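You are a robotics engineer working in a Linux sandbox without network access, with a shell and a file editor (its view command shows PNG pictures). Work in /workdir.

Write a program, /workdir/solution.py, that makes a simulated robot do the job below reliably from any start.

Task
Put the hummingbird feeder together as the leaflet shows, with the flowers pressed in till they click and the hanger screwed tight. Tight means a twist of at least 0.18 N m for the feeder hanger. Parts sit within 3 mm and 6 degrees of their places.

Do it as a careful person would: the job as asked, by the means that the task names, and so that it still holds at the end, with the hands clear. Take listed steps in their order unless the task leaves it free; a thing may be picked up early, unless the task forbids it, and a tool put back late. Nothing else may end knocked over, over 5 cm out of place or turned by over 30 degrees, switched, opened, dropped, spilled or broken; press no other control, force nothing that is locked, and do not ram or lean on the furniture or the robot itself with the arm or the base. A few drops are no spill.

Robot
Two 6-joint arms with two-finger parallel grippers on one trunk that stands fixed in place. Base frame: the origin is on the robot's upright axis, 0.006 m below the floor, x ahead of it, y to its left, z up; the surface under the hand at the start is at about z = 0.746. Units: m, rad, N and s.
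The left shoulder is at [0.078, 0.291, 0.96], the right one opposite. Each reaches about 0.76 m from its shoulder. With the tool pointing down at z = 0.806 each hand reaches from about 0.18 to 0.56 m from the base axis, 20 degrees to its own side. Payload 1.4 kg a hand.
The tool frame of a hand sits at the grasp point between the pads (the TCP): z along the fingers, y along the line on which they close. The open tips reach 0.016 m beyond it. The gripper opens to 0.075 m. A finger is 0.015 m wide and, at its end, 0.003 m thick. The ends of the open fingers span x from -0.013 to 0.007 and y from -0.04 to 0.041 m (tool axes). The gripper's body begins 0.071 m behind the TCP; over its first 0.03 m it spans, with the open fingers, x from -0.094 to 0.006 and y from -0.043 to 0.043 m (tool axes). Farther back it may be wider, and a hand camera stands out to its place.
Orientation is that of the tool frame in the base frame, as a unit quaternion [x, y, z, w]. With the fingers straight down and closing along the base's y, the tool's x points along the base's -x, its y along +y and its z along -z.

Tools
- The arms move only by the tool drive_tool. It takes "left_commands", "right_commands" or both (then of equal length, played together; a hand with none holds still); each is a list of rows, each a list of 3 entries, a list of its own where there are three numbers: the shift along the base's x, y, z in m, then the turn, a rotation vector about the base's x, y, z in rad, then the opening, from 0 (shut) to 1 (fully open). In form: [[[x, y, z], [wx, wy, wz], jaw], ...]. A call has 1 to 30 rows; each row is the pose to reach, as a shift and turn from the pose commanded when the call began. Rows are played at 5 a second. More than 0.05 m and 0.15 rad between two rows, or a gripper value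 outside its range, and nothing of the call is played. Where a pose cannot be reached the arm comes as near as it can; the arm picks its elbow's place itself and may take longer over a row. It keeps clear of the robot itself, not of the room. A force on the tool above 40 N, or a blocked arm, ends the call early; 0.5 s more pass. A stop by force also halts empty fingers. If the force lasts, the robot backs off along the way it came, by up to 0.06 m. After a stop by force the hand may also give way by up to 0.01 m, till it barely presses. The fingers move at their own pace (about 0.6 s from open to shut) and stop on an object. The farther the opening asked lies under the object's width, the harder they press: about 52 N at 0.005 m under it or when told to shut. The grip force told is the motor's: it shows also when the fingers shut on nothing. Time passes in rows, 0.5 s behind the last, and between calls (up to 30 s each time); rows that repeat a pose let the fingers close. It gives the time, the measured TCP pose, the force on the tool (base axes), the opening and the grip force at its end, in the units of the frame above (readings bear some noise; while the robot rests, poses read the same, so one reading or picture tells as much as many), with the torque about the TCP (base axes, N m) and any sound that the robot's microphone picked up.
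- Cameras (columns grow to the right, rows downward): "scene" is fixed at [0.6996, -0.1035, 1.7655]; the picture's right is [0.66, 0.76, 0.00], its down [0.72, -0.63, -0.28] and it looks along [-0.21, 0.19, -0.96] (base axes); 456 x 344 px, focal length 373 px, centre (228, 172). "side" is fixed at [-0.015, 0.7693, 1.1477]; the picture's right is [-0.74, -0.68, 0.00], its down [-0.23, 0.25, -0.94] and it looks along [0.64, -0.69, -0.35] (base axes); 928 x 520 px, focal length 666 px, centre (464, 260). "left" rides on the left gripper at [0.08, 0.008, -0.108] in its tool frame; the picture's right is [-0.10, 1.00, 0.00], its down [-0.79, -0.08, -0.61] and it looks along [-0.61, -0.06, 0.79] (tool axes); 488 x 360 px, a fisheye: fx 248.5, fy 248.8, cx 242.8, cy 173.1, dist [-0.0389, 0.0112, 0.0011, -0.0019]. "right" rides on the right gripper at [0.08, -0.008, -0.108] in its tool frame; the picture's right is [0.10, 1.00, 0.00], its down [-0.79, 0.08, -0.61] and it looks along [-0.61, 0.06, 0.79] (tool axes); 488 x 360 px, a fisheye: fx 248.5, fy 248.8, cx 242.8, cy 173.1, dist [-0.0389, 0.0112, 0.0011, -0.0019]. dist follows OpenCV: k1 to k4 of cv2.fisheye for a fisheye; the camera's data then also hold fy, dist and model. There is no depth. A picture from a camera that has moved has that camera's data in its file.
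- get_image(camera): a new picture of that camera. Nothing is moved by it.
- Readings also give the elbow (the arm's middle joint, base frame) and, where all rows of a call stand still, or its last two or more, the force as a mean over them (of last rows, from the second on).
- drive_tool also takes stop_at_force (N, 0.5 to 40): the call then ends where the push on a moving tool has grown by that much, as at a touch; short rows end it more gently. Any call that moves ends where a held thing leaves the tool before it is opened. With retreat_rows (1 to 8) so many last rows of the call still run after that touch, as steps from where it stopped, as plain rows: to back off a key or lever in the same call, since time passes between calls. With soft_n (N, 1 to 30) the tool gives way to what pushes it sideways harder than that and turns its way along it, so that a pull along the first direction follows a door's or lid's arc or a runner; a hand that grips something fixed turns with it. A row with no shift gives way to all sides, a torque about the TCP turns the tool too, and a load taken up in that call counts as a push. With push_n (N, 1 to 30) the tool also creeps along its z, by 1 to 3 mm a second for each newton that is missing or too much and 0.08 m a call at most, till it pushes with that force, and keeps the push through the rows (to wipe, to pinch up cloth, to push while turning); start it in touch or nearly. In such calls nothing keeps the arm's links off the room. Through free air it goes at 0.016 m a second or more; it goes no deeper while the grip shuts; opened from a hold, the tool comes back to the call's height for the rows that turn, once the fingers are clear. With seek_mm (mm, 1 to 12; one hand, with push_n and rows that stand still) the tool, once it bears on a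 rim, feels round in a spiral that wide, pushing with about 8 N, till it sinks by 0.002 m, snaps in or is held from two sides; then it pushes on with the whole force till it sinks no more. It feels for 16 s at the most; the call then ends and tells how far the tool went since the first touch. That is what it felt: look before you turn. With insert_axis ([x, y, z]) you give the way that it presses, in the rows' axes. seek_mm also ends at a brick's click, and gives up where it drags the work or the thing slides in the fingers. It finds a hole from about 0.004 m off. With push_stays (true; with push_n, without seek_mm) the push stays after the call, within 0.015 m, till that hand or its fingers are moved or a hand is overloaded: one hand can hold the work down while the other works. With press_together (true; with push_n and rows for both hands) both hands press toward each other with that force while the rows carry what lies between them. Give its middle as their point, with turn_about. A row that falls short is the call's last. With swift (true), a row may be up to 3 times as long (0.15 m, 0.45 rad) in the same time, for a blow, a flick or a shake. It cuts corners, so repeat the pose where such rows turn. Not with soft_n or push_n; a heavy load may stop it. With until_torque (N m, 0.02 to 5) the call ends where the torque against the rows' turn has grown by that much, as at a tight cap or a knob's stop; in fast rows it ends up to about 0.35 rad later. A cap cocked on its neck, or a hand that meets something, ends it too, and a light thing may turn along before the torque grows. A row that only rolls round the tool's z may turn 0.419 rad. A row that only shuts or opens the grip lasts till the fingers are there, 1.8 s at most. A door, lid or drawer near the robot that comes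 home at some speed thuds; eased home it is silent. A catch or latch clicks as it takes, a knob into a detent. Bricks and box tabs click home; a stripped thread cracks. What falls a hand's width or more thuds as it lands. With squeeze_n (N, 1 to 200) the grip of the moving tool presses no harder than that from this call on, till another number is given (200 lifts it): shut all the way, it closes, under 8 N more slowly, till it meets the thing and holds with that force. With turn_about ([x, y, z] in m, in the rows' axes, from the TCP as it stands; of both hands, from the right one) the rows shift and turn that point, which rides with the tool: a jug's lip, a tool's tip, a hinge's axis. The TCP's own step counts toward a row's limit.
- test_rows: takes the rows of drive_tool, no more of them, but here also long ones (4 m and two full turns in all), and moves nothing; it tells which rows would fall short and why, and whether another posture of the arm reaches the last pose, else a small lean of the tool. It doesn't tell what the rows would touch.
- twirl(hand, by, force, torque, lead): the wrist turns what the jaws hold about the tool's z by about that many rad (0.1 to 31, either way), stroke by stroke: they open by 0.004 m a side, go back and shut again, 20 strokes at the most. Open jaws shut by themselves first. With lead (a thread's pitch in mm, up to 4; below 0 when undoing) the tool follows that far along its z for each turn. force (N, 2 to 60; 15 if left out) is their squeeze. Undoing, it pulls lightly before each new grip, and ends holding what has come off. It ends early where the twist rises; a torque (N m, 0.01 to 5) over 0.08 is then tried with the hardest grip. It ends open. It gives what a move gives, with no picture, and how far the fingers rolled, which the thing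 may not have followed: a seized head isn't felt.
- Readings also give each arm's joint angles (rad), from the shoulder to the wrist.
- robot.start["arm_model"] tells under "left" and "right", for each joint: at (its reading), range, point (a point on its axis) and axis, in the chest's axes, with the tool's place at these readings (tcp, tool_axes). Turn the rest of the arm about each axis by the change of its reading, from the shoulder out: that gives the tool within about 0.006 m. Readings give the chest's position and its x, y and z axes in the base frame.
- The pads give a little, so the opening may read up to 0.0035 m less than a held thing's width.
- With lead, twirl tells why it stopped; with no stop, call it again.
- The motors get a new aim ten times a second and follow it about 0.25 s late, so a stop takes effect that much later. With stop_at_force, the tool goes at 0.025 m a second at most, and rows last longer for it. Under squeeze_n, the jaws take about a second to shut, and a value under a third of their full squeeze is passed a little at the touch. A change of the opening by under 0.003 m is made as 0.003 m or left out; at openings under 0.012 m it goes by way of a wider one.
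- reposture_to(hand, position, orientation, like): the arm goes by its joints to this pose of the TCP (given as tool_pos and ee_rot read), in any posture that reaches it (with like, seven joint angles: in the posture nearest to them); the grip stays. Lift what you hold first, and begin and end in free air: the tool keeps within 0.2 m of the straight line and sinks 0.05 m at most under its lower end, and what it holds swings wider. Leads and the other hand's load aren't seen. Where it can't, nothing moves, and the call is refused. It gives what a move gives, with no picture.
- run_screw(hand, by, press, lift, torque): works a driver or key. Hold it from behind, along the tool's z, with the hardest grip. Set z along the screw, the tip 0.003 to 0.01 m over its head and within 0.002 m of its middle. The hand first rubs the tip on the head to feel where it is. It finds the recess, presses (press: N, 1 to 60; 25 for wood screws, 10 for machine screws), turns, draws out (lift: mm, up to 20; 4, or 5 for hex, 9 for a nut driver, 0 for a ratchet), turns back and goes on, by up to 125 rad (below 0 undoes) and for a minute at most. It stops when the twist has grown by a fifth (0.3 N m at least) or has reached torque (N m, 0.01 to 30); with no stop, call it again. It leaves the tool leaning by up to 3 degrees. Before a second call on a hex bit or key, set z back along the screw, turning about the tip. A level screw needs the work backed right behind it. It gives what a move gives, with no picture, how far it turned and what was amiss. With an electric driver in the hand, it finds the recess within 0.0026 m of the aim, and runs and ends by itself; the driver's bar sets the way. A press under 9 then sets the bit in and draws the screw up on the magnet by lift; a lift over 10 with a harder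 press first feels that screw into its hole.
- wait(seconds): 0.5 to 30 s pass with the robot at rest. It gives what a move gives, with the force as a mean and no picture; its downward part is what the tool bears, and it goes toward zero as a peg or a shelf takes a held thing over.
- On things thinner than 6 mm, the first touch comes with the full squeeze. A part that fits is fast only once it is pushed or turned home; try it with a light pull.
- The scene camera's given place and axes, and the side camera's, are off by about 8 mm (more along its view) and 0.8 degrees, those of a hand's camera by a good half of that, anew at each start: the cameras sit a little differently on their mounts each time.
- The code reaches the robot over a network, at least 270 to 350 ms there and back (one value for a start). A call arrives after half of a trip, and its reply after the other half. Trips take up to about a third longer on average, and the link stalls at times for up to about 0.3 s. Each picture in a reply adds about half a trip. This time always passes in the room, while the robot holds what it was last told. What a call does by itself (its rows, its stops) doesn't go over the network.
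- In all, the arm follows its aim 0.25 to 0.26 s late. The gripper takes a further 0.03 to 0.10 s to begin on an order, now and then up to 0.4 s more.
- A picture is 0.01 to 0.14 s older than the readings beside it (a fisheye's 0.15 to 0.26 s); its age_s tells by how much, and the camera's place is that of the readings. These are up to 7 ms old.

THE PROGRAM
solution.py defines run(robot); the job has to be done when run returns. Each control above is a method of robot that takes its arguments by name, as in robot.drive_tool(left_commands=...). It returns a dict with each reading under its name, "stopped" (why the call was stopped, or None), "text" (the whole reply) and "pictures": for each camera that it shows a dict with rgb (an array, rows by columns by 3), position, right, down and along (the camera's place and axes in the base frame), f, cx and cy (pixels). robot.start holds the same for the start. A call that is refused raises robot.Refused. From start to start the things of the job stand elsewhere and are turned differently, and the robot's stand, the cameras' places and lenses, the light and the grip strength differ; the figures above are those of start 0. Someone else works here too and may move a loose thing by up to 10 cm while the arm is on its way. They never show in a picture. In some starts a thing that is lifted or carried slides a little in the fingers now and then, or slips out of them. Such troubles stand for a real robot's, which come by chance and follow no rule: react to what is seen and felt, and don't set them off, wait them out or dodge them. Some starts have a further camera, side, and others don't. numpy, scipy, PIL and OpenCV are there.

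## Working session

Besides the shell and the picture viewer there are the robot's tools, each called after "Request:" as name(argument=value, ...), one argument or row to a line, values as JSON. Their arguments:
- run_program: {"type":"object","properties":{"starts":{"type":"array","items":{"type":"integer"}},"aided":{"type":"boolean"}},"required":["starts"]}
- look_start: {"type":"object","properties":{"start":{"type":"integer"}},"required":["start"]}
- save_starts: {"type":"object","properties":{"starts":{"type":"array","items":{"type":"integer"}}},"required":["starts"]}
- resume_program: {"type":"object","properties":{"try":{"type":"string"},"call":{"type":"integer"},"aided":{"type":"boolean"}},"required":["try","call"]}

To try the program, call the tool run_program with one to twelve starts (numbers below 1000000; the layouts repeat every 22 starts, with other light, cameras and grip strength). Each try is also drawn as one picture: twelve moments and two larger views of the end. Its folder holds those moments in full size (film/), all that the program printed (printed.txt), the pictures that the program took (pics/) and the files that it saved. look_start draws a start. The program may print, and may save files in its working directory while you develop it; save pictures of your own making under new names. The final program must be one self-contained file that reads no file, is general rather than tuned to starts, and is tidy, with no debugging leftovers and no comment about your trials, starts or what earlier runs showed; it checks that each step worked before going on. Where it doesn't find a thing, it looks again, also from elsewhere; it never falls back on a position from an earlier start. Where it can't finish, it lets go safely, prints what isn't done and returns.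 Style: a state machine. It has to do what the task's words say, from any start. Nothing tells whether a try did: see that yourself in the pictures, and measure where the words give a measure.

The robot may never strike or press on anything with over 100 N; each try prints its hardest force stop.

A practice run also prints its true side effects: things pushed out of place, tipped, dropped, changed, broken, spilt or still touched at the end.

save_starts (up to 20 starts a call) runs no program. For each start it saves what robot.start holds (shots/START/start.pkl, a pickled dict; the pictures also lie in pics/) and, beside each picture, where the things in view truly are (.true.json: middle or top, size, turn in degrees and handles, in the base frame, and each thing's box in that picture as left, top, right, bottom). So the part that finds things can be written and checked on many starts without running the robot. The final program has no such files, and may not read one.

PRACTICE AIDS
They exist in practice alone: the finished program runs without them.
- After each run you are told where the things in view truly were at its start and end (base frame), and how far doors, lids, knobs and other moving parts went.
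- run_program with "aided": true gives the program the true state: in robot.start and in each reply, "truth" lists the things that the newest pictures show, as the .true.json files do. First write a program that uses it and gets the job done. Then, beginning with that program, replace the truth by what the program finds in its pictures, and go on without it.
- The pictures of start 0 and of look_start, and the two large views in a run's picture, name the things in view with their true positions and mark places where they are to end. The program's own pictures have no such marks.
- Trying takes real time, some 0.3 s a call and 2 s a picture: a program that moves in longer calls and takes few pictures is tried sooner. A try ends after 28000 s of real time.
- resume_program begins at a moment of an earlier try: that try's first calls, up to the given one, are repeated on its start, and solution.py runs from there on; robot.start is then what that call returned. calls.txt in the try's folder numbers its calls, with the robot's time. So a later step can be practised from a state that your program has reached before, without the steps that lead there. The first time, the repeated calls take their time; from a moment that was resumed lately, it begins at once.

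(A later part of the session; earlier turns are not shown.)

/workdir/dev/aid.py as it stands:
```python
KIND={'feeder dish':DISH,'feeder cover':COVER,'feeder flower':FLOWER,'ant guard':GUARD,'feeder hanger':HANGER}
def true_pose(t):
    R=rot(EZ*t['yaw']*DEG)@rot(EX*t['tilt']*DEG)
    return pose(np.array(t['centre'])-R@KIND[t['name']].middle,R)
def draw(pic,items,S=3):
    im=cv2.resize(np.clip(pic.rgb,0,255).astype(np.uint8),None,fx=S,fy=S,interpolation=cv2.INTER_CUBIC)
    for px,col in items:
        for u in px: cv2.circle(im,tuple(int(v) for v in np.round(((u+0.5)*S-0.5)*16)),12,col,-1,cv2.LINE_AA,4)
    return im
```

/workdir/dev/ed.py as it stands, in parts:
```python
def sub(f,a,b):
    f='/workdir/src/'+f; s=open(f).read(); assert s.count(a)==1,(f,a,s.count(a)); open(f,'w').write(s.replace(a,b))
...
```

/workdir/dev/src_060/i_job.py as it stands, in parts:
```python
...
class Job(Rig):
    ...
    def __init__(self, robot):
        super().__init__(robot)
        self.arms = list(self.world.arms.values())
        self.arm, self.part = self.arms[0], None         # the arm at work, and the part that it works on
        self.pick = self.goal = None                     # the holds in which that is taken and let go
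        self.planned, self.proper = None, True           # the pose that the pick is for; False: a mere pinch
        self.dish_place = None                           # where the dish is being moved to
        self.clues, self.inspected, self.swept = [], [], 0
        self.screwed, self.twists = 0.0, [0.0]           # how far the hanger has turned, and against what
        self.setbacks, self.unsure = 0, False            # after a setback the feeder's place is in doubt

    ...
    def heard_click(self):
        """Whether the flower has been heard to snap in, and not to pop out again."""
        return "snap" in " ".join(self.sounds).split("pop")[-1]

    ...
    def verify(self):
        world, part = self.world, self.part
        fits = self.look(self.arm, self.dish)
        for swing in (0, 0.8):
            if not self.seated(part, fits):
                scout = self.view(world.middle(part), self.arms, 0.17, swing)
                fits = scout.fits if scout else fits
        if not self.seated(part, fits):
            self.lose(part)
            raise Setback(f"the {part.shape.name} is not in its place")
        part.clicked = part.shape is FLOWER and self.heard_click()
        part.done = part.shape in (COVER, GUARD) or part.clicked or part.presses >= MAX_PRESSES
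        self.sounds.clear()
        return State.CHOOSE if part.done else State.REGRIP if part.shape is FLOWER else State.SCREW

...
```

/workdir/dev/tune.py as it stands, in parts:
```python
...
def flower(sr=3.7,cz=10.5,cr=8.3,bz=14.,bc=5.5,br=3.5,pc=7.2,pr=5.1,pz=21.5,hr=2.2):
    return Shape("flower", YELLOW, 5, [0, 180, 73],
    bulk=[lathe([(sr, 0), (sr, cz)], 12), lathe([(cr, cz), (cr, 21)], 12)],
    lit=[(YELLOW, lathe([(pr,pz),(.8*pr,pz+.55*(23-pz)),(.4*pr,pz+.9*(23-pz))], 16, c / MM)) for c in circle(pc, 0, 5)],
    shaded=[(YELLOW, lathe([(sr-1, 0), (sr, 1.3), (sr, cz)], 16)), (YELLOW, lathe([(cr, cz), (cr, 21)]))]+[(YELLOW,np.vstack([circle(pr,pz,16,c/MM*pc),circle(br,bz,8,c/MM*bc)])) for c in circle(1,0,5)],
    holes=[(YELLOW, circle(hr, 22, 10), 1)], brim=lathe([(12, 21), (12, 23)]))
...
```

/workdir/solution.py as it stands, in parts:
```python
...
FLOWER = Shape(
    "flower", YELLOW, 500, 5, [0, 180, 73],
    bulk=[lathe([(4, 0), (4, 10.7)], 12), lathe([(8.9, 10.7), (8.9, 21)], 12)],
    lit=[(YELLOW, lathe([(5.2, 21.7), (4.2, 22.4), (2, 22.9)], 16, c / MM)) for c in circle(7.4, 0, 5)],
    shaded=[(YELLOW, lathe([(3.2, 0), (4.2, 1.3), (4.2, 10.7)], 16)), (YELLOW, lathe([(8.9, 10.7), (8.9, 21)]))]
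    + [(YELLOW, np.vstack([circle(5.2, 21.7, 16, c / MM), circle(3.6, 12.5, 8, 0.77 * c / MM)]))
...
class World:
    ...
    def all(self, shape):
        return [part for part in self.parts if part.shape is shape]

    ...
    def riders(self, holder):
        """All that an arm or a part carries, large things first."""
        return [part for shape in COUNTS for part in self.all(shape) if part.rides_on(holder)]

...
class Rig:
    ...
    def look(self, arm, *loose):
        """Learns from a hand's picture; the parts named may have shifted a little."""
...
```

```bash
cd /workdir; cat src/f_scout.py; sed -n 268,303p src/i_job.py; ls; cat tries/060_start7039/printed.txt 2>/dev/null || ls -d */060*
```

```text
# ---------------------------------------------------------------------------
# Finding things that are not where they are expected
# ---------------------------------------------------------------------------
Patch = namedtuple("Patch", "place radius level")      # level: height of the surface that it lies on
LEANS = {DISH: (7, 14), COVER: (10, 22, 36, 50), GUARD: range(15, 180, 21), HANGER: range(10, 150, 16),
         FLOWER: range(20, 170, 24)}


class Scout:
    """Compares a picture with the world: drops what has gone and adds what is new."""

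    def __init__(self, world, picture):
        self.world, self.picture = world, picture
        self.fits = world.see(picture)

    def support(self, part):
        fit = self.fits.get(part)
        return fit.support if fit and fit.good else 0.0

    def hides(self, part):
        """Whether too little of the part's place shows to tell if it is there."""
        return not self.support(part) and (part not in self.fits or self.fits[part].share < 0.6)

    def silhouette(self, part, colour):
        """The pixels that the part has in this colour."""
        picture, shape, at = self.picture, part.shape, self.world.pose(part)
        image = np.zeros(picture.size[::-1], np.uint8)
        for _, corners in (piece for piece in shape.lit + shape.shaded if piece[0] == colour):
            px = picture.pixels(apply(at, corners))
            if picture.shows(px).any():
                cv2.fillConvexPoly(image, cv2.convexHull(np.rint(px).astype(np.int32)), 1)
        for _, corners, radius in (wire for wire in shape.wires if wire[0] == colour):
            points = apply(at, along(corners, radius)[0])
            px = np.rint(picture.pixels(points)).astype(int)
            widths = 2 * radius / norm(points - picture.pose[:3, 3], axis=1) * picture.focal[0]
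            for i in np.flatnonzero(picture.shows(px)):
                cv2.line(image, px[i - 1].tolist(), px[i].tolist(), 1, int(min(widths[i], 50)) + 1)
        return image

    def gone(self, part):
        """Whether the part's place is in plain view, free of glare and without even a tinge of its colour."""
        shape, picture = part.shape, self.picture
        placed = part.holder is None or (picture.name in HANDS and self.support(part.holder))
        if shape in FIXTURES or self.support(part) or not placed:
            return False
        trace = Trace(picture, shape, self.world.pose(part), self.world.screen(picture, [part]))
        inside, score = self.silhouette(part, shape.colour), picture.score[shape.colour]
        if trace.share < (0.7 if part.holder else 0.9) or not inside.any():
            return False
        tinge = score > np.median(score[grown(inside, 8) > 0]) + 7
        signs = picture.mask[shape.colour] | tinge | (picture.bleach > 20)
        return signs[grown(inside, 2) > 0].sum() < 0.15 * inside.sum()

    def level_under(self, px):
        """The height of the cover's or the rack's top, if it lies behind this pixel, or else the table's."""
        for part in self.world.all(COVER) + self.world.all(RACK):
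            at, top = self.world.pose(part), part.shape.hulls[0]
            height = top.corners[:, 2].max()
            point = apply(inv(at), self.picture.on_level(px, at[2, 3] + height + 10 * MM))
            if not isinstance(part.holder, Arm) and top.distance(np.r_[point[:2], height - MM]) < 0:
                return at[2, 3] + height
        return self.world.table

    def patches(self, shape, doubted=()):
        """Patches of about the shape's colour and size that no known part explains, largest first."""
        world, picture = self.world, self.picture
        known = sum((self.silhouette(part, shape.colour) for part in world.parts if part not in doubted),
                    np.zeros(picture.size[::-1], np.uint8))
        mask = picture.mask[shape.colour] & (grown(known, 3 if picture.name in HANDS else 2) == 0)
        labels = cv2.connectedComponents(grown(mask.astype(np.uint8), 2 if shape is DISH else 1))[1][mask]
        all_px, hidden, found = np.argwhere(mask)[:, ::-1], world.screen(picture, doubted), []
        for label in np.flatnonzero(np.bincount(labels) >= 8):
            px = all_px[labels == label]
            level = self.level_under(px.mean(0)) if shape.extent < 0.05 else world.table
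            points = picture.on_level(px, level + shape.anchor[2])
            area = ((points - picture.pose[:3, 3])**2).sum() / picture.focal[0]**2
            centre, radius = cv2.minEnclosingCircle(points[:, :2].astype(np.float32))
            place = np.r_[centre, points[0, 2]]
            near = (world.on_bench(place, 0) if world.all(RACK) and shape is not RACK
                    else world.reach(place) < {LEAFLET: 1.2, RACK: 0.7}.get(shape, 0.85))
            bleached = shape is FLOWER and sample(picture.glare, picture.pixels(place + circle(10, 0))).mean() > 0.25
            if (near and (0.04 if bleached else 0.2) < area / shape.area < 8 and radius < 2 * shape.extent + 0.04
                    and hidden(points[::len(px) // 8]).mean() < 0.6):
                found.append((area, Patch(place, radius, level)))
        # The dish's thin ring may show only in scraps, so the ground round its last place counts as a patch.
        found += [(0, Patch(world.middle(part), 2 * shape.extent, world.table)) for part in doubted
                  if part.shape is shape is DISH and not (self.support(part) or self.hides(part))]
        return [patch for _, patch in sorted(found, key=lambda entry: -entry[0])]

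    def guesses(self, shape, patch):
        """Poses in which the shape may lie on the patch, for each of its resting tilts."""
        for tilt in shape.rests:
            if shape is LEAFLET:
                headings = np.arctan2(patch.place[1], patch.place[0]) + np.arange(-160, -19, 7) * DEG
                yield [shape.resting(patch.place - rot(EZ * heading) @ shape.anchor, patch.level, 0, heading)
                       for heading in headings]
            elif np.sin(tilt) > 0.1:
                headings = np.arange(0, 360, 15 if shape is HANGER else 30) * DEG
                lying = [shape.resting(patch.place, patch.level, tilt, heading) for heading in headings]
                yield [spun for at in lying for spun in spins(shape, at, 2 if shape is FLOWER else 1)]
            else:
                yield spins(shape, shape.resting(patch.place, patch.level, tilt), 24 if shape is RACK else 4)

    def leanings(self, shape, patch, doubted):
        """Poses in which the shape would lean on other things, on the line of sight to the patch."""
        relief, sight = Relief(self.world, 0, *doubted), self.picture.pose[:3, 3] - patch.place
        places = patch.place + np.arange(-0.03, 0.07, 0.002)[:, None] * sight / sight[2]
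        alone = relief.room(places[places[:, 2] < patch.place[2] + 0.03, :2]).min() > shape.extent
        if alone and shape is not HANGER:        # the hanger can lean on the edge of its own eye
            return
        middle = EZ * PERCH_Z * MM if shape is DISH else shape.middle        # of what has its colour
        for tilt in np.multiply(LEANS[shape], DEG):
            count = int({DISH: 35, HANGER: 22}.get(shape, 14) * np.sin(tilt)) + 4
            for heading in np.arange(count) * 2 * np.pi / count:
                axes = rot(EZ * heading) @ rot(EX * tilt)
                poses = np.array([pose(place - axes @ middle, axes) for place in places])
                yield from spins(shape, poses[(relief.clearance(poses, shape.points[::3]) > -2 * MM).argmax()], 2)

    def identify(self, shape, patch, doubted):
        """The best fit of the shape to the patch."""
        world, picture = self.world, self.picture
        rows = world.relative(picture, None, patch.place)[1]
        rows[2, world.table_index] += 1
        doubt = 5 + 0.4 * min(abs(patch.radius - shape.extent), patch.radius) / MM
        spread = rows @ world.covariance @ rows.T + spread_of([doubt, doubt, 1], [0.5, 0.5, 3 + 0.2 / shape.extent])
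        hidden = world.screen(picture, doubted)

        def best(poses, count, extra=0.0):
            spin = [0, 0, 10 * (shape is FLOWER)]
            return Fit.best([Fit(picture, shape, at, spread + extra + spread_of([0] * 3, spin, at[:3, :3]), hidden)
                             for at in poses], count)

        fit = max((best(poses, 3) for poses in self.guesses(shape, patch)), key=lambda fit: fit.merit)
        if shape in world.fallen and picture.name in HANDS and fit.merit < 0.8:
            poses = list(self.leanings(shape, patch, doubted))
            if poses:
                wide = spread_of([3, 3, 5], [7, 7, 7])
                leaning = best(spins(shape, best(poses + [fit.pose], 8, wide).pose, 8), 4, wide)
                sunk = apply(leaning.pose, shape.points)[:, 2].min() < world.table - 9 * MM
                fit = leaning if leaning.support > 0.62 and leaning.merit > fit.merit + 0.06 and not sunk else fit
        return self.right_way_up(fit) if shape is GUARD else fit

    def right_way_up(self, fit):
        """The ant guard's fit with its hollow face towards the camera, unless that face is not seen."""
        turned_over = turned(fit.pose, fit.pose[:3, 0] * np.pi, apply(fit.pose, GUARD.middle))
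        sight = self.picture.pose[:3, 3] - fit.pose[:3, 3]
        flat, hollow = (Fit(self.picture, GUARD, at, fit.spread, fit.hidden).finish()
                        for at in sorted((fit.pose, turned_over), key=lambda at: at[:3, 2] @ sight))
        return hollow if hollow.support > 0.7 * flat.support else flat

    def adopt(self, fit, doubted):
        """Takes a fit into the world, unless a known part explains that place as well."""
        world, shape = self.world, fit.shape
        middle = apply(fit.pose, shape.middle)
        rivals = [part for part in doubted if (part.shape is shape and COUNTS[shape] == 1)
                  or (part.holder is None and norm(world.middle(part) - middle) < 18 * MM)]
        if any((self.support(rival) and self.fits[rival].merit > fit.merit - 0.07)
               or (shape in FIXTURES and rival.proof > fit.proof) for rival in rivals):
            return
        part = next((rival for rival in rivals if rival.shape is shape), None) or world.add(shape)
        for rival in set(rivals) - {part}:
            world.remove(rival)
        turn = np.arctan2(*(fit.pose[:3, 1::-1].T @ world.pose(part)[:3, 0])) if shape is DISH else 0
        world.forget_spins(part)
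        world.put_down(part, fit.pose @ pose(axes=rot(EZ * (turn - wrap(turn, np.pi / 2)))), 20)
        self.fits[part] = world.match(self.picture, part)
        if self.fits[part].good:
            world.accept(part, self.fits[part])
            self.fits.update(world.see_in_turn(self.picture, world.riders(part)))

    def discover(self, shapes):
        """Looks for these shapes of one colour and size, till no patch yields another."""
        world = self.world
        tried = []
        for _ in range(12):
            doubted = [part for part in world.parts if part.shape in shapes and part.holder is None
                       and (part in self.fits or shapes != [HANGER, FLOWER]) and self.support(part) < 0.68]
            doubted += [rider for part in doubted for rider in world.riders(part)]
            wanted = [shape for shape in shapes
                      if (FLOWER in world.unfinished() if shape is FLOWER else set(world.all(shape)) <= set(doubted))]
            patches = [patch for patch in (self.patches(wanted[-1], doubted) if wanted else [])
                       if self.resolves(wanted[-1], patch) and all(norm(patch.place - at) > 4 * MM for at in tried)]
            if not patches:
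                return
            tried.append(patches[0].place)
            fit = max((self.identify(shape, patches[0], doubted) for shape in wanted), key=lambda fit: fit.support)
            tucked = fit.shape.extent < 0.05 and under_platform(apply(fit.pose, fit.shape.points)).any()
            if fit.good and (fit.trace.share > 0.55 or tucked) and fit.support > (0.65 if fit.shape is RACK else 0.56):
                self.adopt(fit, doubted)

    def resolves(self, shape, patch):
        """Whether the shape would be large enough in the picture to be told by its outline."""
        return shape.radius / norm(patch.place - self.picture.pose[:3, 3]) * self.picture.focal[0] > (
            9 if self.picture.name in HANDS else 15)

    def try_seats(self, shape):
        """Looks for this kind of part in its places on the feeder; one that sits there is not loose as well."""
        world = self.world
        for seat in world.seats(shape):
            px = self.picture.pixels(apply(world.pose(seat[0]), seat[1] + shape.anchor))
            flowery = shape is FLOWER and self.picture.shows(px) and sample(self.picture.mask[YELLOW], px) > 0.5
            if (flowery or shape in world.missing()) and self.picture.name in HANDS:
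                part = world.add(shape)
                world.put_in(part, seat, 2)
                fit = self.fits[part] = world.match(self.picture, part)
                if fit.good and fit.support > 0.6 and fit.share > 0.5 and world.size(self.picture, part) > 9:
                    world.accept(part, fit)
                else:
                    world.remove(part)
        seated = [part for part in world.all(shape) if self.support(part.holder)]
        for part in world.all(shape):
            if part.holder is None and any(norm(world.middle(part) - world.middle(twin)) < 16 * MM for twin in seated):
                world.remove(part)

    def update(self):
        world = self.world
        for part in [part for part in world.parts if part.shape is not DISH and self.gone(part)]:
            world.remove(part)
        for guard in (part for part in world.all(GUARD) if part.holder is None and self.support(part)):
            at = self.right_way_up(self.fits[guard]).pose
            if at[:3, 2] @ world.pose(guard)[:3, 2] < 0 and BRIGHT in self.fits[guard].trace.colours:
                world.put_down(guard, at, 2)
        for shape in SEATS:
            self.try_seats(shape)
        for shapes in ([LEAFLET], [RACK], [COVER], [DISH], [GUARD], [HANGER, FLOWER]):
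            if not any(part.shape in FIXTURES and part.proof > 0.68 for part in world.all(shapes[0])):
                self.discover(shapes)
        return self

    def clues(self):
        """Places where the picture shows the colour of something missing."""
        colours = {shape.colour for shape in self.world.missing()}
        return [patch.place for shape in (COVER, GUARD, FLOWER) if shape.colour in colours
                for patch in self.patches(shape)]


        for back, tolerance in np.multiply(stops, MM):
            for _ in range(3):
                self.settle(arm, self.grasp_pose(back), tolerance, 4)
                seen = self.look(arm, part)[part].support > (0.4 if back else 0.25)
                miss = step_to(arm.tool, self.grasp_pose(back))[:3]
                if not seen or norm(miss) < 2 * tolerance:
                    break
            if not seen or norm(miss) > 3 * tolerance:
                raise Setback(f"the {part.shape.name} is not between the fingers")
        self.shut(arm)
        if not self.grips(part.shape):
            raise Setback(f"the fingers missed the {part.shape.name}")
        self.take(part)
        self.rise(arm, 0.03)
        self.draw_out(arm)
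        self.look(arm, part)
        self.goal = None
        return State.CARRY if self.proper else State.SET_DOWN

    def grips(self, shape):
        """Whether the fingers' opening fits this shape."""
        return 0.35 * GRIPS[shape].width < self.arm.width < GRIPS[shape].width + (3 if self.proper else 8) * MM

    def take(self, part):
        """The shut fingers have centred the part between them."""
        self.world.attach(part, self.arm)
        self.world.loosen(part, spread_of([0.8, 1.5, 0.8], [1.5, 1.5, 1.5], self.arm.tool[:3, :3]))
        if part.shape is FLOWER:
            part.spin_known = False
            self.world.loosen(part, spread_of([0] * 3, [2, 2, 10], self.world.pose(part)[:3, :3]))

    def carry(self):
        local = self.part.local
        slid = wrap(np.arctan2(-local[0, 2], -local[2, 2]) - self.pick.pitch + self.pick.tilt)
        held = self.pick._replace(pitch=self.pick.pitch + slid * (abs(slid) > 6 * DEG))
        self.goal, final = self.planner().best_release(held)
dev
pics
runs
shots
solution.py
src
start0
runs/060_start7029
runs/060_start7030
runs/060_start7031
runs/060_start7032
runs/060_start7033
runs/060_start7034
runs/060_start7035
runs/060_start7036
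runs/060_start7037
runs/060_start7038
runs/060_start7039
```

```bash
cd /workdir; cat runs/060_start7039/printed.txt; cat src/h_rig.py
```

```text
approach: the flower is not where it was
insert: something is in the way of the flower
set_down: stopped in row 17 (right hand): the held thing left the tool; the commanded pose is now the measured one
Not done: no click was heard from 2 of the flowers
# ---------------------------------------------------------------------------
# Moving and looking
# ---------------------------------------------------------------------------
FULL_OPENING = 75 * MM
GENTLE_SQUEEZE, FULL_SQUEEZE = 22, 200


class Setback(Exception):
    """A step did not work."""


class Servo:
    """Turns wanted joint readings into rows, allowing for the joints' friction and softness."""

    SLACK = np.array([2.0, 6.5, 2.5, 4.5, 4.0, 4.0]) * 1e-3      # rad by which a joint trails
    GIVE = 1 / np.array([80, 80, 80, 10, 10, 10])                # rad for each N m
    WEIGHTS = np.repeat([1, 0.2], 3)                             # of a miss in place and of one in angle

    def __init__(self, arm):
        self.arm, self.kinematics = arm, arm.kinematics
        self.opening, self.trim = FULL_OPENING, np.zeros(6)
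        self.restart()

    def restart(self, push=0.0):
        """Infers the commanded pose from the measured one and the push, till the next few moves tell better."""
        self.moves, self.lag, self.push = 0, np.zeros(6), push
        self.aim = self.kinematics.solve(self.arm.reading)[0]
        self.command = moved(self.arm.reading, step_to(self.pushing(self.aim, 0), self.pushing(self.aim, push)))

    def pushing(self, joints, push):
        """The pose to command for these joint readings and a downward push (N)."""
        strain = -push * self.GIVE * self.kinematics.jacobian(joints)[2]
        return self.kinematics.chain(joints + self.lag + self.trim + strain)[0]

    def commands(self, path, push):
        """The poses to command for a path, none farther from the last than a row can go."""
        commands = [self.command]
        for joints, self.push in zip(path, np.linspace(self.push, push, len(path) + 1)[1:]):
            self.lag = np.clip(self.lag + 2 * (joints - self.aim), -self.SLACK, self.SLACK)
            self.aim, last = joints, commands[-1]
            step = step_to(last, self.pushing(joints, self.push))
            count = int(max(norm(step[:3]) / 0.048, norm(step[3:]) / 0.145)) + 1
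            commands += [moved(last, step * (i + 1) / count) for i in range(count)]
        return commands[1:]

    def rows(self, commands):
        steps, self.command = [step_to(self.command, command) for command in commands], commands[-1]
        jaw = float(np.clip(self.opening / FULL_OPENING, 0, 1))
        return [[step[:3].tolist(), step[3:].tolist(), jaw] for step in steps]

    def correct(self):
        """Learns from where a move through free air has ended."""
        self.moves += 1
        miss = step_to(self.kinematics.chain(self.aim)[0], self.arm.reading)
        if self.moves <= 3:
            self.command = moved(self.command, miss / (self.moves + 0.5))
        else:
            rows = self.WEIGHTS[:, None] * self.kinematics.jacobian(self.aim)
            turns = np.linalg.pinv(rows, 0.025) @ (self.WEIGHTS * miss)      # none along a stretched arm
            self.trim = np.clip(self.trim - turns * min(0.25, 0.004 / np.abs(turns).max()), -0.04, 0.04)


class Rig:
    """Drives the arms and takes pictures, and keeps the world up to date."""

    def __init__(self, robot):
        self.robot, self.world = robot, World(robot.start)
        self.servos = {arm: Servo(arm) for arm in self.world.arms.values()}
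        self.sounds = []

    def call(self, control, **arguments):
        try:
            reply = getattr(self.robot, control)(**arguments)
        except self.robot.Refused as refusal:
            raise Setback(f"{control} was refused: {refusal}") from refusal
        if control != "get_image":
            self.world.read(reply)
        if reply.get("heard"):
            self.sounds.append(str(reply["heard"]))
        return reply

    def picture(self, camera):
        picture = Picture(camera, self.call("get_image", camera=camera)["pictures"][camera])
        if camera in HANDS:
            arm = self.world.arms[camera]
            arm.reading = picture.given @ inv(arm.given_mount)
        self.world.aim(picture)
        return picture

    def look(self, arm, *loose):
        """Learns from a hand's picture; the parts named may have shifted a little."""
        world, picture = self.world, self.picture(arm.name)
        fits = world.see(picture)
        for part in (part for part in loose if part in fits and not fits[part].good):
            held = part.holder is arm
            shift = spread_of([4, 1.5, 4], [4, 15, 8], arm.tool[:3, :3]) if held else spread_of([6, 6, 1], [1, 1, 6])
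            fit = world.match(picture, part, shift)
            if fit.good:
                world.loosen(part, shift)
                world.accept(part, fit)
                fits[part] = fit
        return fits

    def scout(self, camera):
        return Scout(self.world, self.picture(camera)).update()

    def drive(self, arm, commands, **options):
        servo = self.servos[arm]
        reply = self.call("drive_tool", **{arm.name + "_commands": servo.rows(commands)}, **options)
        if reply["stopped"] or "out of reach" in reply["text"]:
            servo.restart(0.0 if reply["stopped"] else np.clip(arm.force[2], 0, servo.push))
            raise Setback(reply["stopped"] or f"the {arm.name} hand has fallen short")
        return reply

    def follow(self, arm, path, push=0.0, free=True):
        """Drives through joint readings, a row for each, while the downward push (N) changes evenly."""
        commands = self.servos[arm].commands(path, push)
        for i in range(0, len(commands), 30):
            self.drive(arm, commands[i:i + 30])
        if free and norm(arm.force) < 4:
            self.servos[arm].correct()
        elif free and self.held_up(arm) > 8 * MM:
            raise Setback(f"the {arm.name} hand has come down on something")

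    def held_up(self, arm):
        """How far something beneath the hand keeps it above its aim."""
        return (arm.force[2] > 3) * step_to(arm.kinematics.chain(self.servos[arm].aim)[0], arm.reading)[2]

    def can_push(self, arm, tool, push):
        """Whether the pose that has to be commanded for this push keeps off the platform."""
        command = self.servos[arm].pushing(arm.joints_for(tool), push)
        return PLATFORM.distance(apply(command, gripper_at(FULL_OPENING).points)).min() > 10 * MM

    def bear_down(self, arm, push):
        self.follow(arm, [self.servos[arm].aim] * 4, push, free=False)

    def open(self, arm, opening):
        self.servos[arm].opening = min(opening, FULL_OPENING)
        for _ in range(3):
            self.drive(arm, [self.servos[arm].command])
            if abs(arm.width - self.servos[arm].opening) < 2 * MM:
                break

    def shut(self, arm):
        """Shuts the fingers gently, and then firmly."""
        self.servos[arm].opening = 0.0
        for _ in range(3):
            reply = self.drive(arm, [self.servos[arm].command] * 3, squeeze_n=GENTLE_SQUEEZE)
            if reply[arm.name + "_grasp_force"] > 0.6 * GENTLE_SQUEEZE:
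                break
        self.drive(arm, [self.servos[arm].command] * 2, squeeze_n=FULL_SQUEEZE)

    def glide(self, arm, tool, pace=0.008, **options):
        """Goes straight to a true pose, by at most the pace in a row."""
        kinematics = arm.kinematics
        origin = kinematics.chain(self.servos[arm].aim)[0]
        step = step_to(origin, arm.reading_for(tool))
        count = int(1.5 * max(norm(step[:3]) / pace, norm(step[3:]) / 0.1)) + 2
        shares = (1 - np.cos(np.linspace(0, np.pi, count + 1)[1:])) / 2
        return self.follow(arm, kinematics.solve(np.array([moved(origin, step * s) for s in shares]))[0], **options)

    def settle(self, arm, tool, tolerance=1.0 * MM, tries=5):
        """Glides to a pose and corrects the place till it is within the tolerance (twice that in height)."""
        for _ in range(tries):
            self.glide(arm, tool, 0.005)
            if norm(step_to(arm.tool, tool)[:3] * [1, 1, 0.5]) < tolerance:
                break

    def feel_in(self, arm, tool):
        """Lowers a part past the rim that it meets at this pose; if it catches, it circles under a light push."""
        centre = moved(tool, -EZ * 2.2 * MM)
        self.glide(arm, moved(tool, -EZ * 5 * MM), 0.003, free=False)
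        for radius in (0, 4, -5, 6, -7, 8, None):
            miss = step_to(tool, arm.tool)[:3]
            if miss[2] < -3.5 * MM or radius is None:
                return miss[2] < -3.5 * MM
            centre = moved(centre, np.clip(-0.5 * miss, -2 * MM, 2 * MM) * [1, 1, 0])
            shifts = [*circle(abs(radius), 0, 10 if radius else 2)[::-1 if radius < 0 else 1], np.zeros(3)]
            self.follow(arm, [arm.joints_for(moved(centre, shift)) for shift in shifts], 2.3, free=False)

    def load_points(self, arm):
        """Points on the gripper and on what it carries, in the tool frame."""
        points = [gripper_at(round(width, 3)).points for width in {arm.width, max(arm.width, self.servos[arm].opening)}]
        for part in self.world.riders(arm):
            points.append(apply(inv(arm.tool) @ self.world.pose(part), [np.zeros(3), *part.shape.points]))
        return np.vstack(points)

    def headroom(self, arm, tool):
        """How far the gripper and its load would be over what lies beneath them."""
        return Relief(self.world, 0).clearance(tool[None], self.load_points(arm))[0]

    def raised(self, arm, tool, height):
        """Joint readings for the tool lifted to that height, drawn in or tipped up as needed."""
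        ahead = rot(EZ * arm.kinematics.bearing(tool[:3, 3]))
        rise = max(height - tool[2, 3], 0)
        stretch = max(arm.kinematics.distance(tool[:3, 3]) - 0.6, 0)
        tool = moved(tool, -ahead[:, 0] * min(stretch, 2 * rise))
        changes = sorted(((inward, tip) for inward in np.arange(-0.06, 0.2, 0.02) for tip in np.arange(0, 1.2, 0.15)),
                         key=lambda c: abs(c[0]) + 0.15 * c[1])
        joints, room = arm.posture(np.array([moved(tool, np.r_[EZ * rise - inward * ahead[:, 0], -tip * ahead[:, 1]])
                                             for inward, tip in changes]))
        return joints[(room > min(0.03, rise)).argmax()]

    def route(self, arm, tool):
        """Joint readings along the lowest clear way, up, across and down, to a true pose."""
        goal, room = arm.posture(tool)
        if room < -0.06:
            raise Setback(f"the {arm.name} arm cannot reach there")
        tight, roomy, points = Relief(self.world, 1.5 * MM), Relief(self.world, 14 * MM), self.load_points(arm)
        ends = tight.clearance(np.array([arm.tool, tool]), points)
        for order, height in product(range(3), min(arm.tool[2, 3], tool[2, 3]) + np.arange(0, 0.3, 0.02)):
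            up, down = self.raised(arm, arm.tool, height), self.raised(arm, tool, height)
            corners = [arm.joints, up, (up, np.r_[up[0], down[1:]], np.r_[down[0], up[1:]])[order], down, goal]
            joints = [arm.joints]
            for a, b in zip(corners, corners[1:]):
                steps = np.array([arm.kinematics.jacobian(q) @ (b - a) for q in np.linspace(a, b, 4)])
                count = max(norm(steps[:, :3], axis=1).max() / 0.035, norm(steps[:, 3:], axis=1).max() / 0.125)
                joints += list(np.linspace(a, b, 4 * int(count + 0.9) + 1)[1:])
            tools = np.array([arm.stand @ arm.kinematics.chain(q + arm.errors[Arm.OFFSET])[0] for q in joints])
            away = np.array([norm(tools[:, :2, 3] - end[:2, 3], axis=1)
                             + 0.05 * norm(tools[:, :3, :3] - end[:3, :3], axis=(1, 2)) for end in tools[[0, -1]]])
            ends = np.minimum(ends, tight.clearance(tools[[0, -1]], points))
            wanted = np.minimum(0.025, (ends[:, None] - 3 * MM + 0.2 * away).min(0))
            if ((tight.clearance(tools, points) > wanted).all()
                    and (roomy.clearance(tools[away.min(0) > 0.09], points) > 0).all()):
                return joints[4:-1:4] + joints[-2:-1] + [arm.joints_for(tool)] * 2
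        raise Setback(f"no clear way for the {arm.name} arm")

    def travel(self, arm, tool):
        """Brings the other arm out of the way, and this one to a true pose."""
        self.park(self.world.arms[OTHER[arm.name]])
        self.follow(arm, self.route(arm, tool))

    def rise(self, arm, by):
        """Goes straight up, as far as the arm can go of this distance."""
        heights = np.arange(by, 0, -0.005)
        room = arm.posture(np.array([moved(arm.tool, EZ * height) for height in heights]))[1]
        self.glide(arm, moved(arm.tool, EZ * heights[(room > -0.04).argmax() if room.max() > -0.04 else -1]))

    def draw_out(self, arm):
        """If the load reaches under the platform, takes it out sideways by the shortest way."""
        points = self.load_points(arm)
        if under_platform(apply(arm.tool, points)).any():
            tools = np.array([moved(arm.tool, shift) for far in range(10, 130, 10) for shift in circle(far, 0, 8)])
            clear = Relief(self.world, 4 * MM).clearance(tools, points) > 0
            if not clear.any():
                raise Setback("no way out from under the platform")
            self.glide(arm, tools[clear.argmax()])

    def park(self, arm):
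        """Folds the arm, turned as far outward as the wall allows."""
        tools = [pose(arm.kinematics.base + rot(EZ * bearing) @ [0.2, 0, 0.07], tool_axes(bearing, 22 * DEG))
                 for bearing in np.array([36, 24, 12, 0]) * DEG * arm.side]
        if all(norm((tool - arm.tool)[:3, 3]) > 0.04 for tool in tools):
            clear = (tool for tool in tools if all((at - tool[:3, 3]) @ way > 0.15 for at, way in self.world.walls()))
            self.follow(arm, self.route(arm, next(clear, tools[-1])))

    def view(self, place, arms, distance=0.2, swing=0.0):
        """Points a hand camera at a place from about this distance, and scouts its picture."""
        relief, views = Relief(self.world, 20 * MM), []
        for arm, far, side, rise in product(arms, (0, 0.04, 0.08, 0.14, 0.2), (0, -0.5, 0.5), range(25, 80, 9)):
            bearing = arm.kinematics.bearing(place)
            yaw = bearing + swing + side
            eye = place - (distance + far) * tool_axes(yaw, (90 - rise) * DEG)[:, 2]
            axes = tool_axes(yaw, (67 - rise) * DEG)
            tool = pose(eye - axes @ arm.mount[:3, 3], axes)
            joints, room = arm.posture(tool)
            if room > 0.08 and joints[2] > 0.9 and arm.keeps_apart(tool) and tool[2, 3] > relief.table + 0.085:
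                blind = PLATFORM.hides(eye, place + circle(20, 0, 8), 0).mean()
                cost = far / 0.04 + 2 * abs(side) + abs(rise - 52) / 12 + 3 * arm.kinematics.distance(place) + 9 * blind
                views.append((cost, arm, tool))
        for _, arm, tool in sorted(views, key=lambda view: view[0]):
            if relief.clearance(tool[None], self.load_points(arm))[0] > 0.04:
                if not any(part.holder is arm for part in self.world.parts):
                    self.servos[arm].opening = FULL_OPENING
                self.travel(arm, tool)
                return self.scout(arm.name)
        return None
```

```bash
cd /workdir/dev; cat ed.py; cat mk.sh; cat x_res.py; grep -n -i -E "snap|pop|thud|left the tool" ../runs/060_start7039/calls.txt | head -20; wc -l ../runs/060_start7039/calls.txt; head -5 ../runs/060_start7039/calls.txt
```

```text
def sub(f,a,b):
    f='/workdir/src/'+f; s=open(f).read(); assert s.count(a)==1,(f,a,s.count(a)); open(f,'w').write(s.replace(a,b))
def between(f,a,b,new):
    f='/workdir/src/'+f; s=open(f).read(); assert s.count(a)==1,(f,a,s.count(a)); i=s.index(a); j=s.index(b,i) if b else len(s); open(f,'w').write(s[:i]+new+s[j:])
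#!/bin/sh
cd /workdir
if [ -z "$1" ]; then cat src/*.py > solution.py; else cat src/*.py dev/aid.py dev/pack.py dev/rec.py $(for f in "$@"; do echo dev/$f; done) > solution.py; fi
python3 -m py_compile solution.py && rm -rf __pycache__
def main(robot):
    J=restored(robot,'055_start8041',275); J.world.fallen={HANGER}; J.part=J.world.one(GUARD); J.arm=J.world.arms['left']
    J.clues=J.scout('left').clues()
    drive_job(J,State.SEARCH)
run=recorded(main)
604 ../runs/060_start7039/calls.txt
1 0.3 s get_image
2 9.1 s drive_tool
3 11.6 s drive_tool
4 12.0 s get_image
5 13.5 s drive_tool
```

```bash
cd /workdir/dev; python3 - <<'E'
from ed import *
sub('i_job.py','''        self.setbacks, self.unsure = 0, False ''','''        self.clicks = 0                                  # how many flowers have clicked in
        self.setbacks, self.unsure = 0, False ''')
sub('i_job.py','''        world, part = self.world, self.part
        fits = self.look(self.arm, self.dish)
        for swing in (0, 0.8):''','''        world, part = self.world, self.part
        found = part.shape is FLOWER and not part.presses        # in a port that was thought to be empty
        fits = {} if found else self.look(self.arm, self.dish)
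        for swing in (0, 0.8):''')
sub('i_job.py','''        part.clicked = part.shape is FLOWER and self.heard_click()
''','''        if part.shape is FLOWER:         # if the feeder has turned, a flower that has clicked is found anew
            part.clicked = self.heard_click() or (found and len(world.riders(part.holder)) <= self.clicks)
            self.clicks = max(self.clicks, sum(flower.clicked for flower in world.all(FLOWER)))
''')
E
./mk.sh; awk 'length>120' ../solution.py; python3 unused.py; cat t66.py; cat x_lean.py; cat trace.py | head -60
```

```text
arg outline focal
def __len__ 590
local learn error 924
local learn error 925
import sys,glob,json,os,cv2,numpy as np
d='/workdir/runs/'+sys.argv[1]; a,b=int(sys.argv[2]),int(sys.argv[3]); last=0; out=''
F=iter([f for f in sorted(glob.glob(d+'/pics/*.png')) if '/000_' not in f]); ims=[]
for l in open(d+'/calls.txt'):
    n,t,_,k=l.split()[:4]; n=int(n); t=float(t)
    if k=='get_image': f=next(F); c=f.split('_')[-1][0]
    if a<=n<=b:
        if k=='get_image':
            out+=f'\n' if c=='s' else ''
            out+=f'[{n}{c}] '
            if str(n) in sys.argv[4:]:
                im=cv2.resize(cv2.imread(f),(366,270)); cv2.putText(im,str(n),(4,16),0,.55,(255,255,0),1); ims.append(im)
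        else: out+=f'{t-last:.1f} '
    last=t
if ims:
    while len(ims)%4: ims.append(ims[0]*0)
    cv2.imwrite('/workdir/dev/a.png',np.vstack([np.hstack(ims[i:i+4]) for i in range(0,len(ims),4)]))
else: print(out)
_sd=Job.set_down; ONCE=[]
def set_down(s):
    if s.part is not s.dish or ONCE: return _sd(s)
    ONCE.append(1); W=s.world; arm=s.arm; rack=W.pose(W.one(RACK)); R=Relief(W,0,s.dish,W.one(RACK))
    places=apply(rack,np.array([[x,y,0] for x in np.arange(-.08,.081,.02) for y in (-.066,.066)]+[[x,0,0] for x in (-.148,.148)]))
    p=places[(np.minimum(R.room(places[:,:2]),.11)-.2*np.abs(arm.kinematics.distance(places)-.38)).argmax()]
    hold=s.goal._replace(point=np.r_[p[:2],s.goal.point[2]+.015],yaw=arm.kinematics.bearing(p))
    t=s.plumb(hold)@inv(s.part.local)
    s.travel(arm,moved(t,EZ*.03)); s.glide(arm,t,.003,free=False); W.attach(s.part,None); s.open(arm,.06); s.rise(arm,.06)
    W.put_down(s.part,DISH.resting(W.middle(s.part),W.table,0,rotvec(W.pose(s.part))[2]),10); s.lose(s.part)
    raise Setback('test: dish set on the rack edge')
Job.set_down=set_down
_ch=Job.choose
def choose(s):
    if s.world.one(COVER) and s.world.one(COVER).done: return State.DONE
    return _ch(s)
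Job.choose=choose
def mm(v,d=1): return '['+' '.join(f'{x:.{d}f}' for x in np.atleast_1d(v)*1e3)+']'
def hs(h): return h and f'{h.arm.name[0]} {mm(h.point,0)} y{h.yaw/DEG:.0f} p{h.pitch/DEG:.0f} t{h.tilt/DEG:.0f} r{h.roll/DEG:.0f} g{h.gap/MM:.0f} c{h.cost:.1f}'
def tr(W,part):
    if part is None or part not in W.parts: return '-'
    s=f'{mm(W.middle(part),0)} t{tilt_of(W.pose(part))/DEG:.0f}'
    c=[t for t in REC.truth if KIND[t['name']] is part.shape]
    if c:
        t=min(c,key=lambda t:norm(t['centre']-W.middle(part))); s+=f" e{mm(W.middle(part)-t['centre'],0)} T{t['tilt']}"
    return s
def fs(F,me=None): return ' '.join(f"{p.shape.name[0].upper() if p is me else p.shape.name[0]}{f.support*100:.0f}"+('' if f.good else '!') for p,f in F.items() if f.share>0.3 or f.good)
SNAPS={}
def wrap_state(name):
    f=getattr(Job,name)
    def g(s):
        global JOB; JOB=s
        say('==',name.upper(),s.part.shape.name if s.part else '',f'cpu {time.process_time():.0f} t {REC.last["t"]:.0f}')
        try: r=f(s)
        except Setback as e: say('!! SETBACK',name,str(e)[:70]); raise
        except Exception: say('!! CRASH',traceback.format_exc()); raise
        finally:
            if name=='approach': say('pick' if s.proper else 'pinch',s.part.shape.name,hs(s.pick))
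        if name=='carry': say('goal',hs(s.goal),r.name)
        if name=='search' and r is State.CHOOSE: say('known','; '.join(p.shape.name[0]+tr(s.world,p) for p in s.world.parts if not p.done and p.shape in SEATS))
        return r
    setattr(Job,name,g)
for st in State:
    if st is not State.DONE: wrap_state(st.value)
def hook(cls,name,after):
    f=getattr(cls,name)
    def g(s,*a,**k):
        r=f(s,*a,**k); after(s,r,*a,**k); return r
    setattr(cls,name,g)
hook(Rig,'picture',lambda s,r,c:SNAPS.__setitem__(len(REC.log)-1,pack(s.world)))
hook(Rig,'look',lambda s,r,*a:say('look',fs(r,s.part),'|',tr(s.world,s.part)))
hook(Rig,'scout',lambda s,r,c:say('scout',c,fs({p:f for p,f in r.fits.items() if p in s.world.parts},s.part),'| miss',''.join(p.name[0] for p in s.world.missing()),tr(s.world,s.part)))
hook(Rig,'shut',lambda s,r,a:say('shut',mm(a.width),REC.last[a.name+'_grasp_force']))
hook(Rig,'follow',lambda s,r,a,path,push=0,free=True:(not free or norm(a.force)>5) and say('BUMP' if free else f'push {push:.0f}','dev',mm(step_to(a.kinematics.chain(s.servos[a].aim)[0],a.reading)[:3]),'F',mm(a.force/1e3,0),'M',a.moment[2],*s.sounds))
hook(World,'remove',lambda s,r,p:p.holder is None and say('removed',p.shape.name,mm(p.local[:3,3],0)))
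hook(Scout,'adopt',lambda s,r,f,d:say('adopt?',f.shape.name,f'{f.support:.2f}',mm(apply(f.pose,f.shape.middle),0),round(tilt_of(f.pose)/DEG)))
main_run=run; run=recorded(run)
```

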